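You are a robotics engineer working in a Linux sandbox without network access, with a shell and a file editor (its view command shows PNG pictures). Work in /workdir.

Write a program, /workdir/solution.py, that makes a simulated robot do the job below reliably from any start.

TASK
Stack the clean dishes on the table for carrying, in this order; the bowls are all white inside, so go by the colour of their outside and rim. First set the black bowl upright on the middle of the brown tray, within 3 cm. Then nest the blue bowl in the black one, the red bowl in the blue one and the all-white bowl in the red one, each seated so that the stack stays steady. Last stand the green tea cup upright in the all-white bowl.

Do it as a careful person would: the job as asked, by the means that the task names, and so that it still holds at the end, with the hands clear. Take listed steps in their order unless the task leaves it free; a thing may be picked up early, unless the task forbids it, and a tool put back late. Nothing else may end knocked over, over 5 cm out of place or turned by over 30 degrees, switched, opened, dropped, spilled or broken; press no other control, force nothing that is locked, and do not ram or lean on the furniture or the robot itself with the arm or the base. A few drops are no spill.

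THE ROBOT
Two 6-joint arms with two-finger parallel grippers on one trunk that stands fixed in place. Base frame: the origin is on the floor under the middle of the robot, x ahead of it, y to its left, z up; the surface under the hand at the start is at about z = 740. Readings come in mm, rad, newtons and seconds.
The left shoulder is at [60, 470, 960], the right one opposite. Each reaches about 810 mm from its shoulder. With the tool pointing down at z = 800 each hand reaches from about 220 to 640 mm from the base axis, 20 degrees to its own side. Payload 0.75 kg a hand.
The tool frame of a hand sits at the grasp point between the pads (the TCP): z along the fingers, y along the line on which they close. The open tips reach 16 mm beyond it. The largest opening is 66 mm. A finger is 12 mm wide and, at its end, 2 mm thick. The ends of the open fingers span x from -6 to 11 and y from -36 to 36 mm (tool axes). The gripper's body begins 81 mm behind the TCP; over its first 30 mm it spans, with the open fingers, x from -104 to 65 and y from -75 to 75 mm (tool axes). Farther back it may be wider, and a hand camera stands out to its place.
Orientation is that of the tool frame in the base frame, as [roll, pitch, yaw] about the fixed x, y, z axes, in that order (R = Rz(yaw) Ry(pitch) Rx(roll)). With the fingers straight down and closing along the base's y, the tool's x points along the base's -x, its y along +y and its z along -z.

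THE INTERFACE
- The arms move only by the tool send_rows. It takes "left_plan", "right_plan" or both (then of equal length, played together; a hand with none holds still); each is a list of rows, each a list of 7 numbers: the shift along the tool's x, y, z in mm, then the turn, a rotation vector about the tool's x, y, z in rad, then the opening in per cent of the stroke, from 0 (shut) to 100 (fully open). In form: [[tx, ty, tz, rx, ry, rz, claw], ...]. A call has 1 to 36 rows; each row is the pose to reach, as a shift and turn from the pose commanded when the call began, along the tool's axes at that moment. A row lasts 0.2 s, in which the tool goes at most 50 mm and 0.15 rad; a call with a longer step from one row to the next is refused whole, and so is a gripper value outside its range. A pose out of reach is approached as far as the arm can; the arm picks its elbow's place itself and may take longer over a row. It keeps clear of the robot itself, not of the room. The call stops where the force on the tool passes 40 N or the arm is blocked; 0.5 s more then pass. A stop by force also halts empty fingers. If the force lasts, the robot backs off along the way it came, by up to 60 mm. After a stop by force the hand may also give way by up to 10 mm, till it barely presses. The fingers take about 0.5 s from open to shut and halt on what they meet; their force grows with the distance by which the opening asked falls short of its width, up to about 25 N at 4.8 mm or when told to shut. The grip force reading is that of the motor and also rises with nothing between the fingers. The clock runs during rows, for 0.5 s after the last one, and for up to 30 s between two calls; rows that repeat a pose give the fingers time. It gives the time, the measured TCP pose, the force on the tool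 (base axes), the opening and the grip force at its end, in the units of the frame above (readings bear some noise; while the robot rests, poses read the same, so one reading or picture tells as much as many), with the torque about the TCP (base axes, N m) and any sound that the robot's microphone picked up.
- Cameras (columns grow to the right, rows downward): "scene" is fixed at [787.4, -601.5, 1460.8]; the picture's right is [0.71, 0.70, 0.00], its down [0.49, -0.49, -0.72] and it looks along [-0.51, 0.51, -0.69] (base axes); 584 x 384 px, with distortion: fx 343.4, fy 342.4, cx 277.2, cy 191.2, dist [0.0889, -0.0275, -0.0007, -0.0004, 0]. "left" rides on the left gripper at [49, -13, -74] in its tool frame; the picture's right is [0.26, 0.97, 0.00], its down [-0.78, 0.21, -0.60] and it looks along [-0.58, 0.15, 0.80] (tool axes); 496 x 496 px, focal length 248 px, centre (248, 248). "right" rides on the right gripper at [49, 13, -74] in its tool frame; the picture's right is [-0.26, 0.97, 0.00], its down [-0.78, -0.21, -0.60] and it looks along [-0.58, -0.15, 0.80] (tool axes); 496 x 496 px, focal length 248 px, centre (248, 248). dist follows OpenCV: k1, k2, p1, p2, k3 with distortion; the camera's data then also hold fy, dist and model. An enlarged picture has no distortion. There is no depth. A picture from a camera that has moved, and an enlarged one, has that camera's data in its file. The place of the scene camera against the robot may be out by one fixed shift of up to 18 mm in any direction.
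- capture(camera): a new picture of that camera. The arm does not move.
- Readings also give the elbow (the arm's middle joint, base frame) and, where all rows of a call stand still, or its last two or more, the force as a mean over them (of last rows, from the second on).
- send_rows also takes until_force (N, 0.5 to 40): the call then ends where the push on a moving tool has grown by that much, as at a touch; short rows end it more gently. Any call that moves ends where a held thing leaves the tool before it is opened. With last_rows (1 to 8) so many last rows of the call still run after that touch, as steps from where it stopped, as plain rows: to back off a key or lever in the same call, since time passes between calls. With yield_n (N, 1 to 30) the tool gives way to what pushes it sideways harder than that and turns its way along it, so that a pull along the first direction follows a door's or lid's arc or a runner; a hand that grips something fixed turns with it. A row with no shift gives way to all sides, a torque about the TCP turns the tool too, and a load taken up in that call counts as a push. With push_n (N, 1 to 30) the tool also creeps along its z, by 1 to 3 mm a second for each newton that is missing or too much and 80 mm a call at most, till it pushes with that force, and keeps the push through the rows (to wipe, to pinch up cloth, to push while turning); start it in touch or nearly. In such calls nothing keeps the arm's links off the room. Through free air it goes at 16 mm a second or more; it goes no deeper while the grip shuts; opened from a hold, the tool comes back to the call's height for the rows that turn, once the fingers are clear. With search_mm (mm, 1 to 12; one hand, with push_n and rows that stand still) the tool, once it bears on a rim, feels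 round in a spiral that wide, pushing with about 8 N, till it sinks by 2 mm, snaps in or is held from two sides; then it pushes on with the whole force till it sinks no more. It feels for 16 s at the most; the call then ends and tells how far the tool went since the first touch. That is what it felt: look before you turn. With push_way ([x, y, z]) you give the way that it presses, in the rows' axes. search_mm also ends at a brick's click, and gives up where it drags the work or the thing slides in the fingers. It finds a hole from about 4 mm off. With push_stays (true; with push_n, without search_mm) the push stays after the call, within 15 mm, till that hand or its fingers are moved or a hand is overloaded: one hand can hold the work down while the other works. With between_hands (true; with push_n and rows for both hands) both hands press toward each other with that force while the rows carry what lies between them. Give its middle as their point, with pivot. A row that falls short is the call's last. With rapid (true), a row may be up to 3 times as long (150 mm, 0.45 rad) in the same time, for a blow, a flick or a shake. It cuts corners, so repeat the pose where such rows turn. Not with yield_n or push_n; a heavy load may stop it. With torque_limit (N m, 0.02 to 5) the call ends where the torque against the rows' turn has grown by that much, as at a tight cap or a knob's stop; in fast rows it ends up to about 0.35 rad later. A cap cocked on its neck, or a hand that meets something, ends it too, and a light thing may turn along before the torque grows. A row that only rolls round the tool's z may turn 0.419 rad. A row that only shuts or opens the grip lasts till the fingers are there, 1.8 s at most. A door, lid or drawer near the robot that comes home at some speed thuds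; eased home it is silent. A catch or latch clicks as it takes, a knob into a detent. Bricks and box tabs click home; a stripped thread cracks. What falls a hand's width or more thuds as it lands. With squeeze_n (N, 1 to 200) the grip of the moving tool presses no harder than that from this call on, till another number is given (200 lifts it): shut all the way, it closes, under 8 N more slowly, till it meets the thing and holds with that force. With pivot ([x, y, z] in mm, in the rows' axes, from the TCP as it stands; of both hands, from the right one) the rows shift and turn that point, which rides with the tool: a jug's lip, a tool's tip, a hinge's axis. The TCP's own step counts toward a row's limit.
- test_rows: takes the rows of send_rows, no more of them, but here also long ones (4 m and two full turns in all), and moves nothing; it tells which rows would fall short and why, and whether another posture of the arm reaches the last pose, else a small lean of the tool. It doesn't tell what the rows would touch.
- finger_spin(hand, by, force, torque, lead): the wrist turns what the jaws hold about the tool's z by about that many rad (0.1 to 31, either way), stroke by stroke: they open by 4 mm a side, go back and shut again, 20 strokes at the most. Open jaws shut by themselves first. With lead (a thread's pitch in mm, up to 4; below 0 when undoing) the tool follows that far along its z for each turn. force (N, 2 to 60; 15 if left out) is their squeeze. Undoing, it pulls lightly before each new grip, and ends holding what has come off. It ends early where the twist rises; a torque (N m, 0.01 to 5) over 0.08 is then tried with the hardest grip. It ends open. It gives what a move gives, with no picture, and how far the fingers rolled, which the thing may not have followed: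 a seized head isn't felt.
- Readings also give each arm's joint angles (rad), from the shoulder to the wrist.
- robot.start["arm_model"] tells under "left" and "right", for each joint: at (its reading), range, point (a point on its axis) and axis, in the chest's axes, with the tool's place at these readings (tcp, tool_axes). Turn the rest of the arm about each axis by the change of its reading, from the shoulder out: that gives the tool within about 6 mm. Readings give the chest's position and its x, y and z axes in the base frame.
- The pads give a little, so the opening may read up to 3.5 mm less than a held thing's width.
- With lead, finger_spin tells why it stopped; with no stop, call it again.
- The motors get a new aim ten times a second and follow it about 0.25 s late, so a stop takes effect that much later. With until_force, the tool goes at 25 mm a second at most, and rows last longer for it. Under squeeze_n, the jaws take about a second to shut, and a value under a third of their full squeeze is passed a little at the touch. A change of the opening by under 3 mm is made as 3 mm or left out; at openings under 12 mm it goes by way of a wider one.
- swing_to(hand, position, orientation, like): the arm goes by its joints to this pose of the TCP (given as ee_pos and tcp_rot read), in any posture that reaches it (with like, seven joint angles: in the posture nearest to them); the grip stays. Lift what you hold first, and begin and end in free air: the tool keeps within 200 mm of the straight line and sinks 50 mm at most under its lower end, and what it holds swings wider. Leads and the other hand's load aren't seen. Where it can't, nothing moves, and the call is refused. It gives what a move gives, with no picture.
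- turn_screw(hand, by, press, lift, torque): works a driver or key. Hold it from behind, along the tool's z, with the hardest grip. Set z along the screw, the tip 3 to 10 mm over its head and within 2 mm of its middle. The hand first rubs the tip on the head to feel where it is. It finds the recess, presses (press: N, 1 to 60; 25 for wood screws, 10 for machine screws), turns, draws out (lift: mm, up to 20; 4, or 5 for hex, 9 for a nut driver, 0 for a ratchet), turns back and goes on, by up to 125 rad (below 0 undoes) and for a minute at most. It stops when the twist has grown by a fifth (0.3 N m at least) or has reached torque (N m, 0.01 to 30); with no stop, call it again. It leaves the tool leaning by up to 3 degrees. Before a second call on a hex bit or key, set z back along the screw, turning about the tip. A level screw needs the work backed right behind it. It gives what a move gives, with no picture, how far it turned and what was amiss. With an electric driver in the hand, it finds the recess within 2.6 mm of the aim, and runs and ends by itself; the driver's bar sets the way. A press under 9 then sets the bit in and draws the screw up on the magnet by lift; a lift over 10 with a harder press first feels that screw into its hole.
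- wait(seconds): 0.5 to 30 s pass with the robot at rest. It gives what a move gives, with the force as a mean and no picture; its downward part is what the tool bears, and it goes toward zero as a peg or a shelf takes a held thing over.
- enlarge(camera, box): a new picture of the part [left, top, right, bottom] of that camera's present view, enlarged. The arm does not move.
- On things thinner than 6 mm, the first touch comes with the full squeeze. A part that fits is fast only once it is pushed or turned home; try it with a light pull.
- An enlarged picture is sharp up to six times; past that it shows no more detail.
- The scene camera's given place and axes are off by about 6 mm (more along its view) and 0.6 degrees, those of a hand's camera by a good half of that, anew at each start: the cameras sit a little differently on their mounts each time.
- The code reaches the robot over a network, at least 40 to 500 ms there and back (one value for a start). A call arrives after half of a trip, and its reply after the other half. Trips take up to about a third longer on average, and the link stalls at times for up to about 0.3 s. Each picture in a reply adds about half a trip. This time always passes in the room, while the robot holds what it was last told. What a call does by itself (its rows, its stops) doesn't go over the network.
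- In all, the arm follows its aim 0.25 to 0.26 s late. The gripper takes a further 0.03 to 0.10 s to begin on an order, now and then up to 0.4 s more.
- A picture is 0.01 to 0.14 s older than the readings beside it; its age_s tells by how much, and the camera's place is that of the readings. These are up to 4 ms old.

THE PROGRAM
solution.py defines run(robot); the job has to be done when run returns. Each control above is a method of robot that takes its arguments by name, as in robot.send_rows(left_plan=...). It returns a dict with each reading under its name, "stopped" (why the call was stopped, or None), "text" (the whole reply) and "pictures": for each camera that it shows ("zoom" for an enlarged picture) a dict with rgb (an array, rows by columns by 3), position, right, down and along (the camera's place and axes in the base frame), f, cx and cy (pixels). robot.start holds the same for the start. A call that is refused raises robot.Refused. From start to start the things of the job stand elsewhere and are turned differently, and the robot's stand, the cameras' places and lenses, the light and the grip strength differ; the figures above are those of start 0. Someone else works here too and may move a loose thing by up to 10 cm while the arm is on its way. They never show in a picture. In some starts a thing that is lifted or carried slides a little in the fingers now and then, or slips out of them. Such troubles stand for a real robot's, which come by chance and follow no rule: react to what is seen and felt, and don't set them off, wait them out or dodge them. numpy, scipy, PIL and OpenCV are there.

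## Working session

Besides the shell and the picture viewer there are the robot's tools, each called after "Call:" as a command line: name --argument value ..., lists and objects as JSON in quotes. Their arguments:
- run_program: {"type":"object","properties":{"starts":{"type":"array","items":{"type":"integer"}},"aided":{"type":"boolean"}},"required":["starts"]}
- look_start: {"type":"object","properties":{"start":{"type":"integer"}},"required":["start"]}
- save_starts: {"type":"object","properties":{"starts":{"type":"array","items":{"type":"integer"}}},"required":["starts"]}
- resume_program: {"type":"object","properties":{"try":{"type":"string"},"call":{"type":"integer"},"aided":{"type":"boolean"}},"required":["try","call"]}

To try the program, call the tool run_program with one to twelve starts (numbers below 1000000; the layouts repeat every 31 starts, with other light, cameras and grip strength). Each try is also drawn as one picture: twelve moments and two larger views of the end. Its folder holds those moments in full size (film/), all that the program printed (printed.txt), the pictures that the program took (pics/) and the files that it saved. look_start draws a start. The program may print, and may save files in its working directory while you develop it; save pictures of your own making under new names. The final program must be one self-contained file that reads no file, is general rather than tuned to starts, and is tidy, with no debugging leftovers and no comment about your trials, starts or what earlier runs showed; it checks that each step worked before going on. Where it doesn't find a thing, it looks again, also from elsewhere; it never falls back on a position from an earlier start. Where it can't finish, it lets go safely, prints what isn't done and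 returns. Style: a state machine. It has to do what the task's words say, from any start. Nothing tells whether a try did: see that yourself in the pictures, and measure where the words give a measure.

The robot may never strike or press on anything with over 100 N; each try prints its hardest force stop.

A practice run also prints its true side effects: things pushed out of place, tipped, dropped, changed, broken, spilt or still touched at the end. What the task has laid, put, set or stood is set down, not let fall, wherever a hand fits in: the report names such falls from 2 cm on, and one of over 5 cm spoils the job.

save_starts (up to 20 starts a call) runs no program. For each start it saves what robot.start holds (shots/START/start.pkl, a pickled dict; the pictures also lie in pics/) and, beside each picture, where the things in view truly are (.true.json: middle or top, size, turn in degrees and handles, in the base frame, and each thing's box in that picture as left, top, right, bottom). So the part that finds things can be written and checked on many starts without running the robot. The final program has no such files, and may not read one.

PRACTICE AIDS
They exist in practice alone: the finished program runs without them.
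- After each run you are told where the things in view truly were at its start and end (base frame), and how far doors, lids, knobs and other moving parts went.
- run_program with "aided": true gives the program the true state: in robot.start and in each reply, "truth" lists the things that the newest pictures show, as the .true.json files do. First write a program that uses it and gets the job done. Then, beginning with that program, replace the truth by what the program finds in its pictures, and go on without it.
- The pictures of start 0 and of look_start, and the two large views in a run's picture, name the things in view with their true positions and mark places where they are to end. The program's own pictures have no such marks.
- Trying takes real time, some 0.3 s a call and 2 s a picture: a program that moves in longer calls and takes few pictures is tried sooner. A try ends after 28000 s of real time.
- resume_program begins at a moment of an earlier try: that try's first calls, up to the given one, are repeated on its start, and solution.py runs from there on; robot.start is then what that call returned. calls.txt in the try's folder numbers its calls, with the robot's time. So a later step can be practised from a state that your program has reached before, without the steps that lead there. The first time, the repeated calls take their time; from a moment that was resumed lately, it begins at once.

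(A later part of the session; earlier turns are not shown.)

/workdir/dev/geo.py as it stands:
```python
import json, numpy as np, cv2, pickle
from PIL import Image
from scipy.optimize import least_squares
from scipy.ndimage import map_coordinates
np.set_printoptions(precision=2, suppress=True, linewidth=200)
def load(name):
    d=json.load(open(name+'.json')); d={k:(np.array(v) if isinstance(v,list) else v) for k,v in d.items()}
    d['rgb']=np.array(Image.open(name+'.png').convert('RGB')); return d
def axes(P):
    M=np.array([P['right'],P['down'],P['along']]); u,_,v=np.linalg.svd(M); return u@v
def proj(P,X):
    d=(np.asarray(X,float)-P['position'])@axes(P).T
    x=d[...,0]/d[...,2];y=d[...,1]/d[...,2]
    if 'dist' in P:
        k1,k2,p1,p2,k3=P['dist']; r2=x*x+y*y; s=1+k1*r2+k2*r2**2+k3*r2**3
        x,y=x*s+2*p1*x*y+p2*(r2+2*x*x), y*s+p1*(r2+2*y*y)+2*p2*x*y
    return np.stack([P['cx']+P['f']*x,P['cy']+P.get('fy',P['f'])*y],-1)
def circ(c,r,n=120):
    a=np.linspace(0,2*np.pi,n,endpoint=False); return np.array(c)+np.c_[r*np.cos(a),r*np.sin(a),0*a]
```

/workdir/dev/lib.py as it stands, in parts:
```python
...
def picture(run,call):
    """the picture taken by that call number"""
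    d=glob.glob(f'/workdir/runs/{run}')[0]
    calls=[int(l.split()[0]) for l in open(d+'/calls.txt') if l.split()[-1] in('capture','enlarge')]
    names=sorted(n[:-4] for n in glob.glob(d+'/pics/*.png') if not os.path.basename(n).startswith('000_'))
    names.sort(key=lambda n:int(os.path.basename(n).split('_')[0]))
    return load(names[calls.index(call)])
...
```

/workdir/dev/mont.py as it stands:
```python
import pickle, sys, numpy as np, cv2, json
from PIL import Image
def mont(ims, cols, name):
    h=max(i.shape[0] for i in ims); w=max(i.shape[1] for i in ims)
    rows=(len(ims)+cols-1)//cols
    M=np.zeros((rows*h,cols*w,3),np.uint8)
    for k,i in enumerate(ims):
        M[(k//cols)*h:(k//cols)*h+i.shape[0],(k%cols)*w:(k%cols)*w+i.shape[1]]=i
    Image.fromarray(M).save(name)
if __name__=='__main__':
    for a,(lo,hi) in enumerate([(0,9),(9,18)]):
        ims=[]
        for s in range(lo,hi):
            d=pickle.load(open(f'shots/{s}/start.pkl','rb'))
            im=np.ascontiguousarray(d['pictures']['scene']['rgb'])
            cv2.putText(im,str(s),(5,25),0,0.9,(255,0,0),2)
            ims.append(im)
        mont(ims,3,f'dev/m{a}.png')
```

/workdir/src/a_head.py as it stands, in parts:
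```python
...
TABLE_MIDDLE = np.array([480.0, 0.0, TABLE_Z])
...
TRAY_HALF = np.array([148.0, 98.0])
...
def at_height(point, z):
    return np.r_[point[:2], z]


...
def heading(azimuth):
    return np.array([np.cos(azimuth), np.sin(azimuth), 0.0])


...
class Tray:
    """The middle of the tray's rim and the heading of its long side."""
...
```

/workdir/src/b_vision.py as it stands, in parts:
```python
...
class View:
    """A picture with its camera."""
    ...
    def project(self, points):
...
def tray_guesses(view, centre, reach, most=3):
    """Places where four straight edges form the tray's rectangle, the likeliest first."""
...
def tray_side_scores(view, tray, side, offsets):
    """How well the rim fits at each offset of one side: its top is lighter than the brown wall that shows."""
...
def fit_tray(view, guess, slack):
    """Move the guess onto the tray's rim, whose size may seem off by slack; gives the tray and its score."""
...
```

```bash
cd /workdir && cat src/f_job.py
```

```text
# ---------------------------------------------------------------- the job

MOST_SETBACKS = 8      # with one dish
SEARCH_SPOTS = np.array([[330.0, 230.0, 800.0], [540.0, 260.0, 800.0], [540.0, 20.0, 800.0], [330.0, 0.0, 800.0]])


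class Job:
    """The state machine.  Each state is a method that gives the next state, or None at the end."""

    def __init__(self, robot):
        self.robot = robot
        self.scene = SceneCamera(robot)
        self.arms = []
        self.arms += [Arm(robot, name, self.arms) for name in ("left", "right")]
        self.tray = None
        self.cans = []
        self.loose = {}          # rims of the dishes that aren't stacked yet
        self.stack = []          # rims of the stacked dishes, from the bottom up
        self.tried = []          # grips that were chosen for the present dish
        self.setbacks = 0
        self.failure = None
        self.plan = None
        self.source = None       # the dish's rim as the working hand saw it before lifting it
        self.held = None         # that rim in the working hand's tool frame
        self.target = None       # where the working hand is to bring that rim
        self.watcher = None      # the camera that watches the setting down, if any
        self.goal = None         # the target as that camera sees it
        self.vantage = 0         # which of its postures a watching hand tries first

    def run(self):
        state = self.survey
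        while state is not None:
            try:
                state = state()
            except (Stopped, self.robot.Refused) as trouble:
                state = self.setback(f"a move was stopped ({trouble})", self.recover)

    # ------------------------------------------------------------ what the states share

    @property
    def dish(self):
        return ORDER[len(self.stack)]

    @property
    def arm(self):
        return self.plan.arm

    @property
    def nesting(self):
        return self.watcher in self.arms

    def setback(self, reason, then):
        """The state to go on with after something went wrong."""
        self.setbacks += 1
        if self.setbacks <= MOST_SETBACKS:
            return then
        self.failure = self.failure or reason
        return (self.put_back, self.let_go, self.report)[min(self.setbacks - MOST_SETBACKS - 1, 2)]

    def obstacles(self):
        others = [(dish, rim) for dish, rim in self.loose.items() if dish != self.dish]
        return self.cans + [Obstacle(rim.centre, dish.outer) for dish, rim in others + list(zip(ORDER, self.stack))]

    def seat(self):
        """Where the present dish's rim belongs."""
        if self.stack:
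            return self.stack[-1].shifted(self.dish.seat * UP)
        return Rim(at_height(self.tray.centre, TABLE_Z + TRAY_FLOOR + self.dish.height), UP)

    def park(self, *arms):
        """Park these arms, first the one that has the most room for it."""
        for arm in sorted(arms, key=lambda arm: -arm.room(np.linspace(arm.joints, park_posture(arm), 8)[1:])):
            arm.swing(park_posture(arm), FULL_OPENING)

    def look_over(self, eye):
        """Look for the tray and the loose dishes; tells whether the tray and the present dish are known now."""
        eye.look()
        found = eye.find_dishes(ORDER[len(self.stack):])
        if eye is self.scene:
            found = eye.level(found)
            self.cans = green_cans(eye.whole, found.get(CUP, self.loose.get(CUP)))
        self.loose.update(found)
        self.tray = self.tray or eye.find_tray()
        return self.tray is not None and self.dish in self.loose

    def clear_postures(self, way):
        """Postures in which the watching hand sees the stack and is out of that way of the working arm."""
        postures = watch_postures(self.watcher, self.stack[-1].centre + 15 * UP)
        return [joints for joints in postures if self.arm.room(way, joints, loaded=True) > ARM_ROOM]

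    def looks_from(self, postures):
        """Let the watching hand look from one posture after another."""
        for _ in postures:
            self.watcher.swing(postures[self.vantage % len(postures)], FULL_OPENING)
            yield self.watcher.look()
            self.vantage += 1

    def feel_dish(self):
        """Renew the dish's place in the hand from the hand's own camera."""
        if not self.arm.holds:
            raise Stopped("the dish has left the fingers")
        rim = follow_rim(self.arm.look(), self.dish, self.held.through(self.arm.pose), 20, 0.22)
        if rim is not None:
            self.held = rim.through(self.arm.pose.inverse())

    def sight(self, reach):
        """Renew the target from how the watching camera sees the held dish; tells whether it does."""
        if self.watcher is None:
            return False
        own = self.held.through(self.arm.pose)
        expected = own.through(self.target.onto(self.goal))
        view = self.watcher.zoom(expected.centre, self.dish.outer + reach + 10)
        rim = follow_rim(view, self.dish, expected, reach, 0.4)
        if rim is not None:
            self.target = self.goal.through(rim.onto(own))
        return rim is not None

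    def draw_back(self):
        """Take the empty hand back along its fingers."""
        self.arm.move(self.arm.pose @ Pose(-30 * UP, np.eye(3)), step=6)
        self.arm.move(self.arm.pose.shifted(70 * UP), FULL_OPENING)

    def adopt(self, plan, target, watcher):
        self.plan, self.target, self.watcher = plan, target, watcher
        self.tried.append(plan.take)
        self.goal = None if self.nesting else target
        return self.watch if self.nesting else self.reach

    def stacked(self, rim):
        self.loose.pop(self.dish, None)
        self.stack.append(rim)
        self.tried, self.setbacks, self.vantage = [], 0, 0
        return self.survey if len(self.stack) < len(ORDER) else self.finish

    # ------------------------------------------------------------ finding and choosing

    def survey(self):
        """Find the dishes, and at first the tray, with the scene camera."""
        self.park(*self.arms)
        self.loose.pop(self.dish, None)
        if not self.stack:
            self.tray = None
        return self.choose if self.look_over(self.scene) else self.search

    def search(self):
        """Look again with the arms elsewhere, and with the hands' cameras."""
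        for arm in self.arms:
            for spot in SEARCH_SPOTS * [1, arm.mirror, 1]:
                for joints in watch_postures(arm, spot)[1:2]:
                    arm.swing(joints, FULL_OPENING)
                    if self.look_over(self.scene) or self.look_over(arm):
                        self.park(arm)
                        return self.choose
            self.park(arm)
        self.setbacks += MOST_SETBACKS // 2
        return self.setback(f"the {self.dish.name if self.tray else 'tray'} isn't to be seen", self.survey)

    def choose(self):
        """Choose the hand and its grips; where no hand can go the whole way, one brings the dish nearer."""
        dish, source, seat, obstacles = self.dish, self.loose[self.dish], self.seat(), self.obstacles()
        if not self.stack:
            above, aside, tilt = source.offset_from(seat)
            if abs(above) < 15 and tilt < 0.1 and length(aside) < min(12 + 4 * self.setbacks, 24):
                return self.stacked(Rim(at_height(source.centre, seat.centre[2]), UP))
        plan = best_plan(self.arms, dish, source, seat, obstacles, self.tried)
        if plan is not None:
            return self.adopt(plan, seat, plan.arm.other if self.stack else self.scene)
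        for spot in free_spots(dish, self.tray, obstacles):
            if best_plan(self.arms, dish, spot, seat, obstacles) is not None:
                plan = best_plan(self.arms, dish, source, spot, obstacles, self.tried)
                if plan is not None:
                    return self.adopt(plan, spot, None)
        return self.setback(f"no hand can carry the {dish.name}", self.survey)

    def watch(self):
        """Let the other hand find the stack's top rim; where it would be in the way, it comes later."""
        postures = self.clear_postures(self.plan.way(self.dish, self.loose[self.dish], self.target))
        if not postures and not self.arm.holds:
            return self.reach
        dish, known = ORDER[len(self.stack) - 1], self.stack[-1]
        for whole in self.looks_from(postures):
            rough = follow_rim(whole, dish, known, 30, 0.6) or find_rim(whole, dish, known, 140, 45, 0.1) or known
            rim = find_rim(self.watcher.zoom(rough.centre, 100), dish, rough, 40, 40, 0.1, 0.6)
            if rim is not None:
                self.goal = rim.shifted(self.dish.seat * rim.normal)
                if apart(rim.centre, known.centre) > 45:
                    self.stack = [Rim(at_height(rim.centre, lower.centre[2]), UP) for lower in self.stack]
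                self.target = Rim(at_height(rim.centre, self.seat().centre[2]), UP)
                return self.carry if self.arm.holds else self.reach
        self.setbacks += MOST_SETBACKS // 2
        return self.setback("the stack isn't to be seen", self.watch)

    # ------------------------------------------------------------ taking

    def reach(self):
        """Bring the hand over the dish and find the dish with the hand's camera."""
        expected = self.loose[self.dish]
        self.arm.swing(self.arm.posture(self.plan.take.pose(self.dish, expected, STANDOFF)), FULL_OPENING)
        self.source = find_rim(self.arm.look(), self.dish, expected, 45, 40, 0.15, 0.45)
        if self.source is None:
            return self.setback(f"the {self.dish.name} isn't where it was seen", self.survey)
        return self.straddle

    def straddle(self):
        """Bring the fingers to both sides of the rim, looking again after each move."""
        arm, dish, grip = self.arm, self.dish, self.plan.take
        back = 30
        for attempt in range(7):
            arm.move(grip.pose(dish, self.source, back), GRIP_OPENING)
            rim = follow_rim(arm.look(), dish, self.source, 15, 0.25 if back == 0 else 0.45)
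            if rim is None:
                break
            self.source = rim
            along, across, deeper = (arm.pose.inverse() @ grip.pose(dish, rim)).pos
            leeway = 1 + attempt / 4
            if back == 0 and abs(along) < 4 * leeway and abs(across) < 2 * leeway and abs(deeper + 0.3) < leeway:
                return self.pinch
            if back == 0 or abs(across) < 9:
                back = 0
        self.draw_back()
        return self.setback(f"the fingers don't get round the {dish.name}'s rim", self.survey)

    def pinch(self):
        self.held = self.source.through(self.arm.pose.inverse())
        self.arm.set_fingers(0)
        if 2.5 < self.arm.gap < 9:
            return self.lift
        self.arm.set_fingers(GRIP_OPENING)
        self.draw_back()
        return self.setback(f"the fingers missed the {self.dish.name}'s rim", self.survey)

    def lift(self):
        """Lift the dish a little, and see that it comes along."""
        self.arm.move(self.arm.pose.shifted(22 * UP), step=8)
        self.feel_dish()
        if self.watcher is self.scene:
            self.target = self.goal.shifted((self.source.centre - self.loose[self.dish].centre) * [1, 1, 0])
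        return self.carry

    # ------------------------------------------------------------ bringing

    def carry(self):
        """Carry the dish upright to above its target."""
        arm, dish, obstacles = self.arm, self.dish, self.obstacles()
        over = Rim(at_height(self.target.centre, carry_height(dish, self.target.centre, obstacles)), UP)
        joints = arm.posture_near(self.plan.leave.pose(dish, over))
        swing = azimuth_of(over.centre - arm.shoulder) - azimuth_of(self.source.centre - arm.shoulder)
        upright = self.source.normal if angle_between(self.source.normal, UP) < 0.14 else UP
        self.target = Rim(self.target.centre, turn(swing * UP) @ upright)
        arm.glide(carry_path(arm, dish, self.held, self.target.normal, joints, obstacles))
        self.feel_dish()
        return self.aim

    def aim(self):
        """See that the tray or the stack still is where it was, and how the dish stands to it."""
        if self.watcher is self.scene:
            self.scene.look()
            tray = self.scene.find_tray(self.tray.centre, 120)
            if tray is not None and apart(tray.centre, self.tray.centre) > 15:
                change = tray.centre - self.tray.centre
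                self.tray, self.goal, self.target = tray, self.goal.shifted(change), self.target.shifted(change)
            self.sight(70)
        elif self.nesting:
            if self.goal is None:
                return self.step_aside
            top = self.goal.shifted(-self.dish.seat * self.goal.normal)
            if not still_there(self.watcher.zoom(top.centre, 100), ORDER[len(self.stack) - 1], top):
                return self.setback("the stack isn't where it was seen", self.step_aside)
            if not self.sight(60):
                self.vantage += 1
                return self.setback(f"the {self.dish.name} isn't to be seen over the stack", self.step_aside)
        return self.lower

    def step_aside(self):
        """Take the dish out of the way, so that the other hand can see the stack."""
        self.arm.move(self.arm.pose.shifted([30, 125 * self.arm.mirror, 10]))
        return self.watch

    def lower(self):
        """Lower the dish to just above its target, in line with it."""
        for attempt in range(7):
            own = self.held.through(self.arm.pose)
            above, aside, tilt = own.offset_from(self.target)
            leeway = 1 + max(attempt - 2, 0) / 3
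            if above < 17 and length(aside) < 3.5 * leeway and tilt < 0.05 * leeway:
                return self.set_down
            height = above if length(aside) > 35 else 28 if length(aside) > 8 or above > 45 else 12
            self.arm.move(own.onto(self.target.shifted(height * self.target.normal)) @ self.arm.pose, step=8)
            if not self.arm.holds:
                raise Stopped("the dish has left the fingers")
            self.sight(20)
        return self.setback(f"the {self.dish.name} doesn't come in line", self.recover)

    def set_down(self):
        """Let the dish sink till it rests, and take the pressure off."""
        above = self.held.through(self.arm.pose).offset_from(self.target)[0]
        beyond = 30 if not self.nesting else 6 if self.dish.is_cup else 0
        rests = self.arm.sink(max(above + beyond, 1))
        self.arm.relax()
        if self.nesting:
            self.sight(20)
            rests = self.held.through(self.arm.pose).offset_from(self.target)[0] < 10
        return self.release if rests else self.setback(f"the {self.dish.name} doesn't come to rest", self.recover)

    def release(self):
        self.arm.set_fingers(20)
        self.draw_back()
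        self.park(self.arm)
        if self.failure:
            return self.finish
        return self.check if self.nesting else self.survey

    def check(self):
        """See that the dish sits level and deep in the bowl below it; else it is to be taken again."""
        dish = self.dish
        rim = find_rim(self.watcher.zoom(self.goal.centre, 115), dish, self.goal, 50, 50)
        if rim is not None:
            above, aside, tilt = rim.offset_from(self.goal)
            if -11 < above < (5 if dish.is_cup else 10) and length(aside) < 14 and tilt < 0.11:
                return self.stacked(self.seat().shifted(above * UP))
        return self.setback(f"the {dish.name} isn't seated", self.survey)

    # ------------------------------------------------------------ going wrong, and ending

    def recover(self):
        """Rise clear; then go on with the dish if it is still held, or else look for it anew."""
        if self.plan is None:
            return self.survey
        if self.arm.holds:
            self.arm.move(self.arm.pose.shifted(30 * UP), step=8)
            self.feel_dish()
            return self.carry
        dropped = self.arm.opening == 0
        if self.arm.pose.pos[2] < TABLE_Z + 200:
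            self.draw_back()
        self.park(self.arm)
        return self.check if dropped and self.nesting and self.goal else self.survey

    def put_back(self):
        """Giving up: carry a held dish back to where it stood, or to a free place, and set it down."""
        if self.plan is None or not self.arm.holds:
            return self.let_go
        self.watcher = None
        self.target = self.goal = self.source
        self.plan = replace(self.plan, leave=self.plan.take)
        return self.carry

    def let_go(self):
        """Giving up: set down on the spot what is still held."""
        if self.plan is not None and self.arm.holds:
            self.arm.sink(150)
            self.arm.relax()
            self.arm.set_fingers(20)
            self.draw_back()
        return self.finish

    def finish(self):
        self.park(*self.arms)
        return self.report

    def report(self):
        missing = ORDER[len(self.stack):]
        if missing:
            print(f"Not done, as {self.failure}: " + ", ".join(dish.name for dish in missing) + " not stacked.")
        else:
            print("Done: the four bowls are nested on the tray and the cup stands in the top one.")
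        return None


def run(robot):
    Job(robot).run()
```

Call:
run_program --starts '[0,1,8,19]' --aided true

```text
start 0: the program ran to its end; ended at 379 s after 210 calls; force stops 0; side effects: none; picture: runs/012_start0/film.png
truly, at the start (base frame, mm): rice bowl middle [258.0, 183.0, 771.0], turned -6.0 degrees; guest room tray middle [336.0, -81.0, 750.0], turned -87.0 degrees; rice bowl middle [310.0, -345.0, 771.0], turned 21.0 degrees; rice bowl middle [443.0, 195.0, 771.0], turned 141.0 degrees; rice bowl middle [555.0, -348.0, 771.0], turned -180.0 degrees; tea cup middle [595.0, -159.0, 778.0], turned -111.0 degrees; drink can middle [670.0, 150.0, 801.0], turned -60.0 degrees
truly, at the end (base frame, mm): rice bowl middle [338.0, -80.0, 775.0], turned -82.0 degrees; guest room tray middle [336.0, -81.0, 750.0], turned -87.0 degrees; rice bowl middle [338.0, -80.0, 793.0], turned 141.0 degrees; rice bowl middle [338.0, -80.0, 813.0], turned 60.0 degrees; rice bowl middle [338.0, -80.0, 835.0], turned -103.0 degrees; tea cup middle [337.0, -80.0, 853.0], turned -119.0 degrees
setback @19 black: a move was stopped (stopped in row 16 (left hand): the held thing left the tool; the commanded pose is now the measured one)
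Done: the four bowls are nested on the tray and the cup stands in the top one.

start 1: the program ran to its end; ended at 298 s after 214 calls; force stops 0; side effects: none; picture: runs/012_start1/film.png
truly, at the start (base frame, mm): rice bowl middle [244.0, 105.0, 771.0], turned -162.0 degrees; guest room tray middle [350.0, -142.0, 750.0], turned -90.0 degrees; rice bowl middle [320.0, -395.0, 771.0], turned 13.0 degrees; rice bowl middle [384.0, 106.0, 771.0], turned 142.0 degrees; rice bowl middle [559.0, -391.0, 771.0], turned 54.0 degrees; tea cup middle [607.0, -228.0, 778.0], turned -8.0 degrees
truly, at the end (base frame, mm): rice bowl middle [358.0, -138.0, 775.0], turned 87.0 degrees; guest room tray middle [351.0, -142.0, 750.0], turned -90.0 degrees; rice bowl middle [358.0, -138.0, 795.0], turned 98.0 degrees; rice bowl middle [358.0, -138.0, 809.0], turned 134.0 degrees; rice bowl middle [358.0, -138.0, 830.0], turned 154.0 degrees; tea cup middle [359.0, -138.0, 848.0], turned 17.0 degrees
setback @65 blue: the fingers don't get round the blue bowl's rim
Done: the four bowls are nested on the tray and the cup stands in the top one.

start 8: the program ran to its end; ended at 278 s after 213 calls; force stops 0; side effects: none; picture: runs/012_start8/film.png
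truly, at the start (base frame, mm): rice bowl middle [303.0, 398.0, 771.0], turned -83.0 degrees; guest room tray middle [359.0, 174.0, 750.0], turned 8.0 degrees; rice bowl middle [329.0, -124.0, 771.0], turned -2.0 degrees; rice bowl middle [533.0, 402.0, 771.0], turned -166.0 degrees; rice bowl middle [597.0, -151.0, 771.0], turned 80.0 degrees; tea cup middle [677.0, 191.0, 778.0], turned 126.0 degrees; drink can middle [670.0, 350.0, 801.0], turned -60.0 degrees
truly, at the end (base frame, mm): rice bowl middle [375.0, 170.0, 775.0], turned -149.0 degrees; guest room tray middle [359.0, 174.0, 750.0], turned 8.0 degrees; rice bowl middle [375.0, 170.0, 796.0], turned 17.0 degrees; rice bowl middle [375.0, 170.0, 809.0], turned 89.0 degrees; rice bowl middle [375.0, 170.0, 823.0], turned 161.0 degrees; tea cup middle [375.0, 169.0, 841.0], turned 164.0 degrees
Done: the four bowls are nested on the tray and the cup stands in the top one.

start 19: the program ran to its end; ended at 289 s after 198 calls; force stops 0; side effects: none; picture: runs/012_start19/film.png
truly, at the start (base frame, mm): rice bowl middle [340.0, 308.0, 771.0], turned -90.0 degrees; guest room tray middle [370.0, 95.0, 750.0], turned 176.0 degrees; rice bowl middle [267.0, -181.0, 771.0], turned 26.0 degrees; rice bowl middle [581.0, 299.0, 771.0], turned 73.0 degrees; rice bowl middle [494.0, -124.0, 771.0], turned 38.0 degrees; tea cup middle [610.0, 48.0, 778.0], turned -76.0 degrees
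truly, at the end (base frame, mm): rice bowl middle [368.0, 87.0, 775.0], turned 168.0 degrees; guest room tray middle [370.0, 95.0, 750.0], turned 176.0 degrees; rice bowl middle [368.0, 87.0, 796.0], turned -27.0 degrees; rice bowl middle [368.0, 87.0, 816.0], turned 1.0 degrees; rice bowl middle [368.0, 87.0, 836.0], turned 82.0 degrees; tea cup middle [367.0, 87.0, 854.0], turned -139.0 degrees
Done: the four bowls are nested on the tray and the cup stands in the top one.
```

```bash
cd /workdir && cat runs/012_start8/trace.txt | cut -c1-230; sed -n 1,200p runs/012_start1/trace.txt | grep -n -B8 -A3 SETBACK | cut -c1-230
```

```text
offsets [array([-1. , -1.7,  1.4]), array([2.1, 1.2, 4.9])]
SURVEY #0 t0
   #4 find_dishes black [308. 390. 804.] d[ -4.  -4. -12.] n0.1 s1.00  TRUE [303 398 771]t0y-83
   #5 find_dishes red [538. 394. 804.] d[  1.  -2. -11.] n0.2 s1.00  TRUE [533 402 771]t0y-166
   #6 find_dishes blue [ 338. -127.  808.] d[-1. -5. -8.] n0.2 s0.97  TRUE [ 329 -124  771]t0y-2
   #7 find_dishes white [ 604. -157.  805.] d[  0. -11. -11.] n0.2 s0.92  TRUE [ 597 -151  771]t0y80
   #8 find_dishes green [683. 183. 818.] d[  2.  -8. -12.] n0.7 s0.94  TRUE [677 191 778]t0y126
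CHOOSE #9 t9
    black left az 252/186 f1 p0.00 c1.0 tray [376.5 168.1 760. ] cans [array([664., 360., 862.])] shift [ 0.   0.  -3.8]
REACH #9 t9
   #11 reach black [313. 400. 805.] d[ 5. 10.  5.] n2.6 s0.81  TRUE [303 398 771]t0y-83
STRADDLE #11 t17
   #13 straddle black [311. 396. 802.] d[-2. -3. -3.] n2.1 s0.78 togo [ 1.1 -4.4 31.4] TRUE [303 398 771]t0y-83
   #15 straddle black [310. 395. 801.] d[-1. -1. -1.] n1.9 s0.69 togo [-0.3 -1.6 -1.2] TRUE [303 398 771]t0y-83
PINCH #15 t22
   F [-2.5  0.4  6.2] gap 3.4 z 802.1
LIFT #16 t24
   #18 feel_dish black [310. 395. 822.] d[ 3. -1. -0.] n3.1 s0.56 gap 3.4 bite 12.2 [ 1.2 50.4 18.2] [ -1.3  16.2 -54.9] TRUE [302 398 791]t2y-86
CARRY #18 t25
   #20 feel_dish black [373. 172. 843.] d[ 0. -0. -0.] n2.3 s0.64 gap 3.4 bite 12.0 [ 1.2 50.3 18.5] [ -1.3  16.3 -54.9] TRUE [370 179 812]t1y-152
AIM #20 t30
   #25 sight black [377. 171. 842.] d[ 5.  3. -1.] n1.5 s0.76 above 37.1 aside [0.8 2.6] tilt 1.5 F [-6.3 10.3  1.1] TRUE [371 178 812]t1y-152
LOWER #25 t30
   #27 sight black [376. 172. 815.] d[ 1.  1. -1.] n0.3 s0.88 above 9.7 aside [-0.5  3.7] tilt 0.3 F [ 1.6 -2.5  5.1] TRUE [370 180 786]t0y-151
   #29 sight black [377. 165. 816.] d[-0. -0.  0.] n0.5 s0.84 above 11.2 aside [ 0.5 -3.3] tilt 0.5 F [-5.3  6.9  1.8] TRUE [371 173 788]t1y-152
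SET_DOWN #29 t35
   F [-2.1  4.8 -2.2] gap 3.4 z 806.2
RELEASE #35 t42
SURVEY #39 t51
   #41 find_dishes red [538. 395. 801.] d[  1.  -4. -15.] n0.1 s1.00  TRUE [533 402 771]t0y-166
   #42 find_dishes blue [ 338. -127.  804.] d[ -3.  -8. -11.] n0.2 s0.97  TRUE [ 329 -124  771]t0y-2
   #43 find_dishes black [380. 163. 804.] d[ -4.  -7. -11.] n0.1 s1.00  TRUE [374 171 775]t0y-151
   #44 find_dishes white [ 604. -157.  801.] d[  0. -14. -15.] n0.2 s0.92  TRUE [ 597 -151  771]t0y80
   #45 find_dishes green [683. 183. 814.] d[  2.  -9. -16.] n0.8 s0.94  TRUE [677 191 778]t0y126
CHOOSE #46 t51
    blue left az 252/186 f1 p0.00 c1.0 tray [376.  168.1 760. ] cans [array([664., 368., 862.])] shift [ 0.   0.  -4.1]
SURVEY #46 t51
   #48 find_dishes red [538. 395. 800.] d[  1.  -4. -15.] n0.0 s1.00  TRUE [533 402 771]t0y-166
   #49 find_dishes blue [ 338. -127.  804.] d[ -3.  -8. -11.] n0.1 s0.97  TRUE [ 329 -124  771]t0y-2
   #51 find_dishes white [ 604. -157.  801.] d[  0. -14. -15.] n0.2 s0.92  TRUE [ 597 -151  771]t0y80
   #52 find_dishes green [683. 183. 813.] d[  2. -11. -17.] n0.8 s0.94  TRUE [677 191 778]t0y126
CHOOSE #52 t51
    blue left az 115/136 f1 p0.00 c0.7 tray [376.  168.1 760. ] cans [array([664., 368., 862.])] shift [ 0.  0. -4.]
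WATCH #52 t51
REACH #52 t51
   #54 reach blue [ 330. -123.  798.] d[-7.  4. -6.] n3.2 s0.85  TRUE [ 329 -124  771]t0y-2
STRADDLE #54 t61
   #56 straddle blue [ 326. -127.  798.] d[-5. -4.  0.] n3.0 s0.77 togo [-4.9  1.6 30.5] TRUE [ 329 -124  771]t0y-2
   #58 straddle blue [ 324. -127.  798.] d[-1. -1. -0.] n2.7 s0.68 togo [-2.3  0.3 -1. ] TRUE [ 329 -124  771]t0y-2
PINCH #58 t66
   F [-3.9 12.4  3.6] gap 3.4 z 801.6
LIFT #59 t68
   #61 feel_dish blue [ 316. -124.  799.] d[-5.  0. -2.] n5.0 s0.59 gap 3.4 bite 11.6 [-2.7 50.1 18.9] [ -1.8  16.2 -54.9] TRUE [ 321 -120  772]t3y-8
CARRY #61 t69
   #63 feel_dish blue [373. 163. 898.] d[ 0. -0. -0.] n2.9 s0.61 gap 3.4 bite 11.8 [-2.9 50.3 19.1] [ -1.9  16.6 -54.8] TRUE [375 167 871]t1y15 [374 171 775]t0y-151
AIM #63 t75
STEP_ASIDE #63 t75
WATCH #64 t78
   #66 watch black [371. 151. 791.] d[ -8. -13. -14.] n2.8 s0.69  TRUE [374 171 775]t0y-151
   #67 watch black [373. 154. 787.] d[ 1.  3. -4.] n2.8 s0.92  TRUE [374 171 775]t0y-151
CARRY #67 t82
   #69 feel_dish blue [367. 147. 901.] d[-0. -0. -0.] n3.0 s0.63 gap 3.4 bite 11.9 [-3.  50.3 19.2] [ -2.   16.7 -54.8] TRUE [369 150 873]t1y14 [374 171 775]t0y-151
AIM #69 t86
   #71 sight blue [368. 138. 887.] d[ -1. -16.   5.] n3.3 s0.79 above 82.8 aside [ -3.7 -20.9] tilt 0.7 F [-7.4  9.  -0.1] TRUE [369 150 873]t1y14 [374 171 775]t0y-151
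LOWER #71 t86
   #73 sight blue [371. 162. 827.] d[3. 4. 0.] n2.4 s0.72 above 23.9 aside [-1.   6.6] tilt 0.6 F [ 1.4 -3.3  5. ] TRUE [372 178 815]t1y15 [374 171 775]t0y-151
   #75 sight blue [372. 155. 815.] d[1. 0. 0.] n2.5 s0.74 above 11.0 aside [-1.  0.] tilt 0.5 F [-8.1  9.3  1.9] TRUE [372 171 802]t0y15 [374 171 775]t0y-151
SET_DOWN #75 t90
   #80 sight blue [374. 154. 808.] d[-0.  1.  0.] n3.3 s0.74 above 4.8 aside [ 1.6 -0.8] tilt 0.7 F [-5.6  6.1 -4.8] TRUE [375 169 796]t1y15 [375 170 775]t0y-151
   F [-5.6  6.1 -4.8] gap 3.4 z 825.9
RELEASE #80 t95
CHECK #84 t105
   #85 check blue [374. 154. 809.] d[ 1. -1.  5.] n3.3 s0.85 above 5.4 aside [ 1.3 -1.4] tilt 0.7 F [ 1.3 -0.1 -8.6] TRUE [375 169 796]t1y15 [375 170 775]t0y-151
SURVEY #85 t105
   #88 find_dishes red [538. 394. 800.] d[  1.  -4. -15.] n0.1 s1.00  TRUE [533 402 771]t0y-166
   #95 find_dishes green [683. 183. 813.] d[  2. -11. -16.] n0.9 s0.94  TRUE [677 191 778]t0y126
CHOOSE #95 t109
    red left az 231/136 f1 p0.00 c0.6 tray [376.  168.1 760. ] cans [array([664., 368., 862.])] shift [ 0.  0. -4.]
WATCH #95 t109
   #97 watch blue [376. 154. 807.] d[ -4.  -9. -20.] n2.6 s0.65  TRUE [375 169 796]t1y15 [375 170 775]t0y-151
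   #98 watch blue [375. 152. 809.] d[-1. -1.  2.] n3.3 s0.90  TRUE [375 169 796]t1y15 [375 170 775]t0y-151
REACH #98 t116
   #100 reach red [538. 403. 805.] d[0. 9. 4.] n2.6 s0.91  TRUE [533 402 771]t0y-166
STRADDLE #100 t121
   #102 straddle red [538. 399. 802.] d[-0. -4. -2.] n2.5 s0.79 togo [-1.  -3.1 33.1] TRUE [533 402 771]t0y-166
   #104 straddle red [538. 398. 802.] d[-0. -1. -1.] n2.5 s0.74 togo [-1.8 -1.4 -1.6] TRUE [533 402 771]t0y-166
   #106 straddle red [538. 398. 802.] d[ 0. -0.  0.] n2.6 s0.62 togo [-1.5  3.5 -1.1] TRUE [533 402 771]t0y-166
   #108 straddle red [538. 398. 802.] d[-0.  0. -0.] n2.5 s0.74 togo [-1.2 -0.7 -1.6] TRUE [533 402 771]t0y-166
PINCH #108 t128
   F [ 1.7 -1.5  0.1] gap 4.8 z 802.8
LIFT #109 t130
   #111 feel_dish red [540. 396. 813.] d[ 4. -4. -1.] n5.6 s0.59 gap 4.6 bite 12.4 [-2.1 51.2 18.6] [ -2.6  16.3 -54.9] TRUE [533 401 782]t4y-172
CARRY #111 t132
   #113 feel_dish red [369. 148. 956.] d[ 0. -0. -0.] n2.5 s0.64 gap 4.6 bite 12.7 [-2.1 51.3 18.7] [ -2.6  16.7 -54.7] TRUE [370 151 929]t0y93 [375 169 796]t1y15
AIM #113 t140
   #115 sight red [370. 141. 942.] d[ -0. -18.   4.] n3.3 s0.72 above 115.8 aside [ -2.7 -19.1] tilt 0.5 F [ 5.5 -4.9 -5.3] TRUE [370 151 929]t0y93 [375 169 796]t1y15
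LOWER #115 t140
   #117 sight red [378. 161. 856.] d[4. 5. 0.] n3.0 s0.74 above 30.1 aside [3.7 5.6] tilt 0.7 F [ 0.8 -1.5  5.2] TRUE [378 175 844]t1y93 [375 169 796]t1y15
   #119 sight red [375. 154. 837.] d[1. 1. 0.] n3.1 s0.72 above 11.0 aside [0.9 0.5] tilt 0.3 F [ 2.2 -2.7  5. ] TRUE [375 170 825]t1y94 [375 169 796]t1y15
SET_DOWN #119 t145
   #124 sight red [375. 154. 827.] d[ 0.  0. -0.] n3.2 s0.79 above 0.7 aside [0.2 0.7] tilt 0.4 F [ 1.7 -2.2 -3.8] TRUE [375 170 815]t1y94 [375 170 796]t1y15
   F [ 1.7 -2.2 -3.8] gap 4.6 z 843.5
RELEASE #124 t150
CHECK #128 t160
   #129 check red [375. 154. 826.] d[0. 0. 1.] n2.9 s0.86 above 0.6 aside [0.4 0.2] tilt 0.4 F [ 2.  -1.3 -7.8] TRUE [375 170 814]t0y93 [375 170 796]t1y15
SURVEY #129 t160
   #139 find_dishes green [683. 183. 813.] d[  2. -10. -17.] n0.8 s0.94  TRUE [677 191 778]t0y126
SEARCH #139 t164
   #143 find_dishes white [ 604. -157.  800.] d[  0. -14. -15.] n0.2 s0.92  TRUE [ 597 -151  771]t0y80
   #144 find_dishes green [683. 183. 814.] d[  2. -11. -16.] n0.9 s0.96  TRUE [677 191 778]t0y126
CHOOSE #145 t175
    white right az -150/-67 f-1 p0.50 c2.9 tray [376.  168.1 760. ] cans [array([664., 368., 862.])] shift [ 0.  0. -4.]
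WATCH #145 t175
   #147 watch red [376. 178. 841.] d[-4. 15. -4.] n3.4 s0.84  TRUE [375 170 814]t0y93 [375 170 796]t1y15
   #148 watch red [377. 177. 839.] d[ 1. -1. -2.] n3.1 s0.97  TRUE [375 170 814]t0y93 [375 170 796]t1y15
REACH #148 t179
   #150 reach white [ 602. -164.  804.] d[-2. -7.  4.] n2.8 s0.83  TRUE [ 597 -151  771]t0y80
STRADDLE #150 t184
   #152 straddle white [ 603. -158.  802.] d[ 1.  5. -2.] n2.8 s0.61 togo [-4.2 -3.6 31.8] TRUE [ 597 -151  771]t0y80
   #154 straddle white [ 603. -156.  803.] d[0. 2. 0.] n2.5 s0.56 togo [-0.8 -1.  -1.2] TRUE [ 597 -151  771]t0y80
PINCH #154 t188
   F [-10.9  -9.8   4. ] gap 3.4 z 804.8
LIFT #155 t191
   #157 feel_dish white [ 599. -158.  804.] d[-1.  1. -3.] n3.8 s0.53 gap 3.4 bite 7.3 [ -3.8 -52.1  19.9] [ 26.3 -15.8 -48.4] TRUE [ 590 -153  775]t2y83
CARRY #157 t192
   #159 feel_dish white [373. 176. 927.] d[ 0.  0. -1.] n3.1 s0.53 gap 3.4 bite 6.8 [ -4.  -52.1  20.5] [ 26.4 -15.9 -48.3] TRUE [367 179 908]t3y167 [375 170 814]t0y93
AIM #159 t198
   #161 sight white [365. 182. 933.] d[-7. 11. 12.] n5.6 s0.77 above 77.0 aside [-7.8  8.1] tilt 2.7 F [-15.6 -32.9  -6.9] TRUE [367 179 908]t3y167 [375 170 814]t0y93
LOWER #161 t198
   #163 sight white [372. 169. 874.] d[-1. -2.  1.] n1.7 s0.69 above 18.4 aside [-3.2 -6.9] tilt 1.6 F [3.2 7.6 3.8] TRUE [372 163 850]t2y167 [375 170 814]t0y93
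   #165 sight white [379. 175. 873.] d[-0. -1. -1.] n4.2 s0.69 above 17.0 aside [ 3.6 -0.6] tilt 1.0 F [ -6.7 -12.1   0.7] TRUE [379 170 848]t1y166 [375 170 814]t0y93
   #167 sight white [374. 175. 864.] d[0. 0. 0.] n2.6 s0.74 above 8.3 aside [-1.8 -0.6] tilt 0.6 F [-16.8 -30.8  -2.5] TRUE [373 169 840]t1y166 [375 170 814]t0y93
SET_DOWN #167 t205
   #172 sight white [375. 175. 853.] d[-0. -0.  0.] n3.1 s0.78 above -3.0 aside [-1.  -1.5] tilt 0.6 F [ 5.5  8.9 -2.3] TRUE [374 169 828]t0y166 [375 169 814]t1y94
   F [ 5.5  8.9 -2.3] gap 3.4 z 854.3
RELEASE #172 t209
CHECK #176 t222
   #177 check white [376. 177. 847.] d[-1.  1. -8.] n3.3 s0.92 above -8.3 aside [-1.   0.5] tilt 0.3 F [ 3.2 12.8  3.1] TRUE [374 170 823]t1y162 [374 170 809]t1y90
SURVEY #177 t222
   #180 find_dishes green [683. 183. 813.] d[  2. -10. -17.] n0.6 s0.95  TRUE [677 191 778]t0y126
CHOOSE #180 t226
    green left az 95/136 f1 p0.50 c2.7 tray [376.  168.1 760. ] cans [array([664., 368., 862.])] shift [ 0.  0. -4.]
WATCH #180 t226
   #182 watch white [367. 150. 837.] d[-12. -13. -16.] n2.8 s0.78  TRUE [374 170 823]t1y162 [374 170 809]t1y90
   #183 watch white [367. 153. 835.] d[-0.  2. -3.] n3.3 s0.92  TRUE [374 170 823]t1y162 [374 170 809]t1y90
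REACH #183 t231
   #185 reach green [679. 190. 814.] d[-4.  7.  2.] n4.3 s0.99  TRUE [677 191 778]t0y126
STRADDLE #185 t237
   #187 straddle green [677. 188. 814.] d[-2. -3. -1.] n4.1 s0.75 togo [-2.4  2.3 29.6] TRUE [677 191 778]t0y126
   #189 straddle green [676. 187. 814.] d[-1. -1. -0.] n4.1 s0.71 togo [ 0.4  0.2 -0.8] TRUE [677 191 778]t0y126
PINCH #189 t241
   F [-17.1   7.    4.3] gap 6.7 z 811.2
LIFT #190 t243
   #192 feel_dish green [669. 190. 816.] d[-4.  2.  1.] n6.7 s0.58 gap 6.5 bite 19.4 [ 5.1 29.6 -2.3] [ 24.9   5.2 -51.4] TRUE [671 194 778]t2y122
CARRY #192 t245
   #194 feel_dish green [364. 155. 956.] d[ 1. -0. -2.] n6.2 s0.64 gap 6.3 bite 17.1 [ 4.3 30.5  0.2] [ 23.3   5.2 -52.1] TRUE [364 160 916]t4y164 [374 170 823]t1y162
AIM #194 t252
   #196 sight green [357. 147. 936.] d[-10. -18.  -1.] n2.3 s0.83 above 75.7 aside [-10.9 -11.4] tilt 3.8 F [  8.5 -12.4  -3.5] TRUE [364 160 916]t4y164 [374 170 823]t1y162
LOWER #196 t252
   #198 sight green [368. 159. 891.] d[0. 3. 1.] n3.8 s0.82 above 32.0 aside [0.3 3.3] tilt 0.9 F [ 1.9 -4.1  5.1] TRUE [374 172 872]t2y164 [374 170 823]t1y162
   #200 sight green [367. 156. 871.] d[-1.  1.  0.] n3.4 s0.76 above 12.0 aside [-0.5  1. ] tilt 0.1 F [ 0.4 -4.   3.9] TRUE [374 170 852]t1y165 [374 170 823]t1y162
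SET_DOWN #200 t256
   #207 sight green [368. 154. 859.] d[ 0.  1. -1.] n3.3 s0.75 above 0.0 aside [ 0.6 -0.4] tilt 0.4 F [-0.7 -1.5 -0.5] TRUE [375 169 841]t1y164 [375 170 823]t1y161
   F [-0.7 -1.5 -0.5] gap 6.3 z 876.7
RELEASE #207 t264
CHECK #211 t274
   #212 check green [368. 152. 861.] d[ 1. -2.  2.] n2.9 s0.92 above 1.7 aside [ 0.8 -2.4] tilt 0.5 F [  3.7 -11.9   1.9] TRUE [375 169 841]t1y164 [375 170 823]t1y161
FINISH #212 t274
REPORT #213 t278
END ['bowl[375 170 775]t0y-149', 'tray[359 174 750]t0y8', 'bowl[375 170 796]t1y17', 'bowl[375 170 809]t1y89', 'bowl[375 170 823]t1y161', ' cup[375 169 841]t1y164']
44-    blue right az -255/-134 f-1 p0.00 c0.9 tray [ 367.5 -147.5  760. ] cans [] shift [ 0.   0.  -6.8]
45-WATCH #56 t62
46-   #58 watch black [ 353. -133.  801.] d[-16.  14.  -4.] n1.5 s0.90  TRUE [ 354 -140  775]t0y85
47-   #59 watch black [ 355. -136.  797.] d[ 1. -3. -4.] n1.6 s0.88  TRUE [ 354 -140  775]t0y85
48-REACH #59 t71
49-   #61 reach blue [ 331. -400.  805.] d[-10.  -3.   2.] n3.9 s0.89  TRUE [ 320 -395  771]t0y13
50-STRADDLE #61 t75
51-   #63 straddle blue NONE  TRUE [ 370 -364  771]t0y16
52:   SETBACK the fingers don't get round the blue bowl's rim
53-SURVEY #65 t83
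54-   #70 find_dishes red [397.  98. 802.] d[-13.  -0. -14.] n0.3 s0.94  TRUE [384 106 771]t0y142
55-   #71 find_dishes blue [ 388. -368.  802.] d[-11.  -9. -14.] n0.7 s0.92  TRUE [ 370 -364  771]t0y16
```

View /workdir/runs/012_start8/film.png

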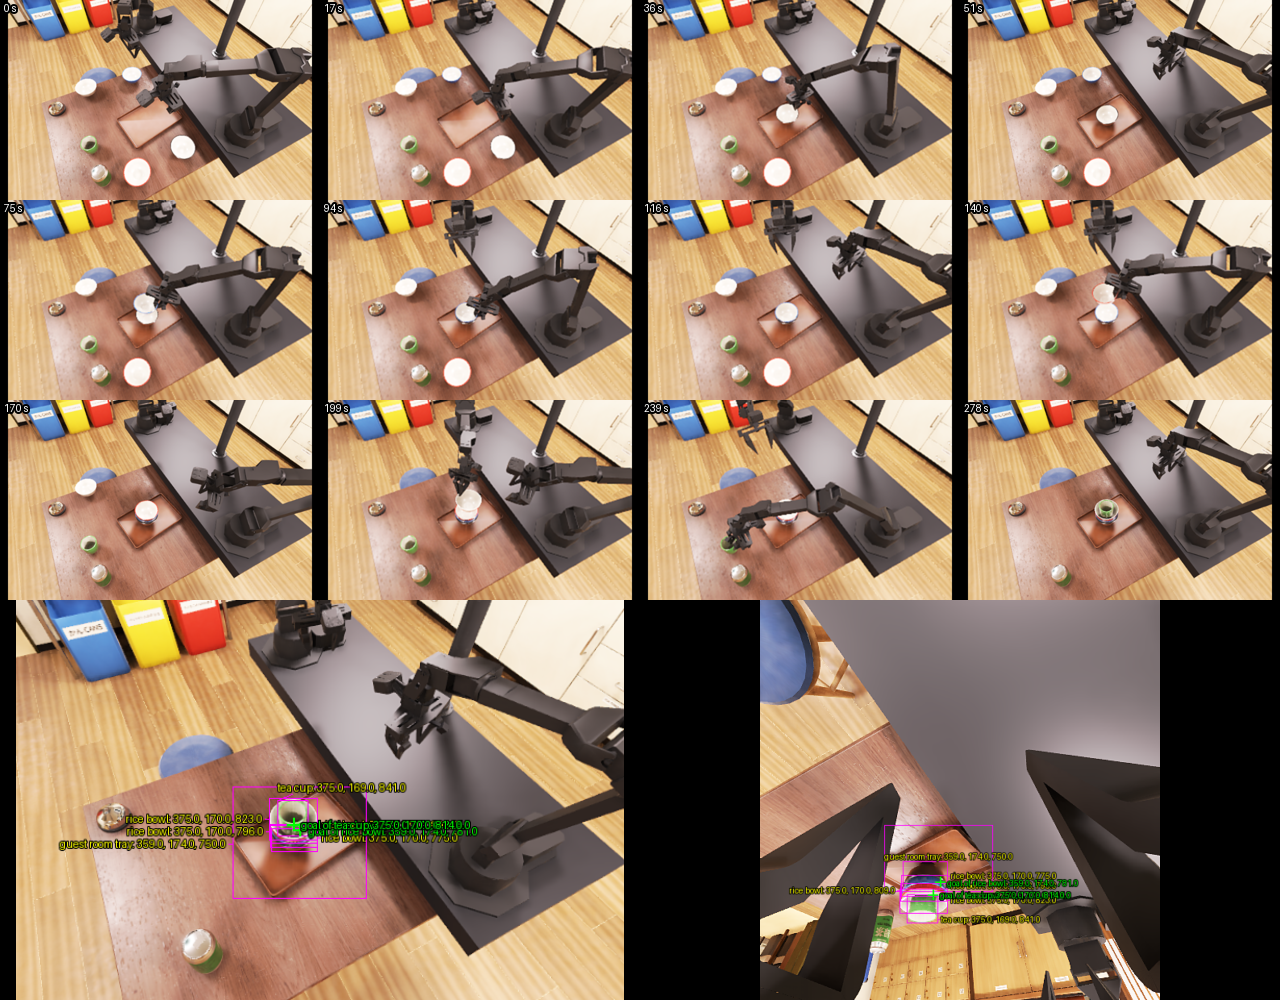

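```bash
cd /workdir/dev && cat > t10.py <<'E'
from lib import *
run='012_start8'
sh=np.array([0,0,-3.8])
w=View(picture(run,3),sh); z=View(picture(run,9),sh)
gs=tray_guesses(w,at_height(TABLE_MIDDLE,760),400); print(gs)
t,s=fit_tray(z,gs[0],6); print(t,s)
def outline(t):
    c=[t.centre+a*TRAY_HALF[0]*heading(t.yaw)+b*TRAY_HALF[1]*heading(t.yaw+np.pi/2) for a,b in((1,1),(1,-1),(-1,-1),(-1,1),(1,1))]
    return np.vstack([np.linspace(a,b,15) for a,b in zip(c,c[1:])])
im=cv2.resize(z.rgb.astype(np.uint8),None,fx=2,fy=2,interpolation=cv2.INTER_CUBIC)
for tt,col in((t,(0,255,0)),(Tray(np.array([364,167,760.]),np.radians(8)),(0,0,255))):
    for p in z.project(outline(tt)): cv2.circle(im,tuple(int(round(2*x+.5)) for x in p),1,col,-1)
Image.fromarray(im).save('m.png')
offs=np.arange(-24.,24.1,2)
for side in range(4): print(side,tray_side_scores(z,Tray(np.array([364,167,760.]),np.radians(8)),side,offs))
E
python3 t10.py; sed -n 1,12p ../runs/012_start8/calls.txt; sed -n 128,146p ../runs/012_start8/calls.txt
```

```text
[Tray(centre=array([369., 171., 760.]), yaw=np.float64(0.15707963267948966)), Tray(centre=array([294., 165., 760.]), yaw=np.float64(0.05235987755982989)), Tray(centre=array([333., 363., 760.]), yaw=np.float64(0.15707963267948966))]
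Tray(centre=array([376.54, 168.14, 760.  ]), yaw=np.float64(0.15707963267948966)) 0.9001612808969286
0 [ 0.01  0.01  0.01  0.01  0.01 -0.01 -0.02 -0.02 -0.01  0.03  0.06  0.02  0.01 -0.01 -0.14 -0.27 -0.14  0.21  0.35  0.34  0.33  0.39  0.46  0.47  0.42]
1 [ 0.    0.01  0.01  0.01  0.02  0.03  0.03  0.05  0.18  0.44  0.58  0.76  0.82  0.69  0.36 -0.07 -0.32 -0.38 -0.35 -0.29 -0.25 -0.23 -0.2  -0.14 -0.07]
2 [-0.4  -0.35 -0.2  -0.02  0.25  0.56  0.34 -0.09 -0.25 -0.05  0.34  0.56  0.17 -0.18  0.03  0.57  0.68  0.54  0.33  0.11 -0.01 -0.04  0.06  0.15  0.11]
3 [-0.3  -0.36 -0.39 -0.34 -0.22  0.05  0.4   0.21 -0.11 -0.11  0.1   0.42  0.74  0.6   0.15  0.01  0.1   0.12  0.09  0.04 -0.01 -0.    0.   -0.03 -0.08]
1 4.9 s send_rows
2 9.3 s send_rows
3 9.4 s capture
4 9.7 s enlarge
5 9.9 s enlarge
6 10.2 s enlarge
7 10.5 s enlarge
8 11.3 s enlarge
9 12.0 s enlarge
10 17.0 s send_rows
11 17.1 s capture
12 20.0 s send_rows
128 160.0 s send_rows
129 160.1 s enlarge
130 163.8 s send_rows
131 163.8 s capture
132 164.2 s enlarge
133 164.4 s enlarge
134 164.6 s enlarge
135 164.9 s enlarge
136 165.4 s enlarge
137 165.8 s enlarge
138 166.0 s enlarge
139 166.8 s enlarge
140 170.1 s send_rows
141 170.1 s capture
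142 170.4 s enlarge
143 170.7 s enlarge
144 171.4 s enlarge
145 174.7 s send_rows
146 179.1 s send_rows
```

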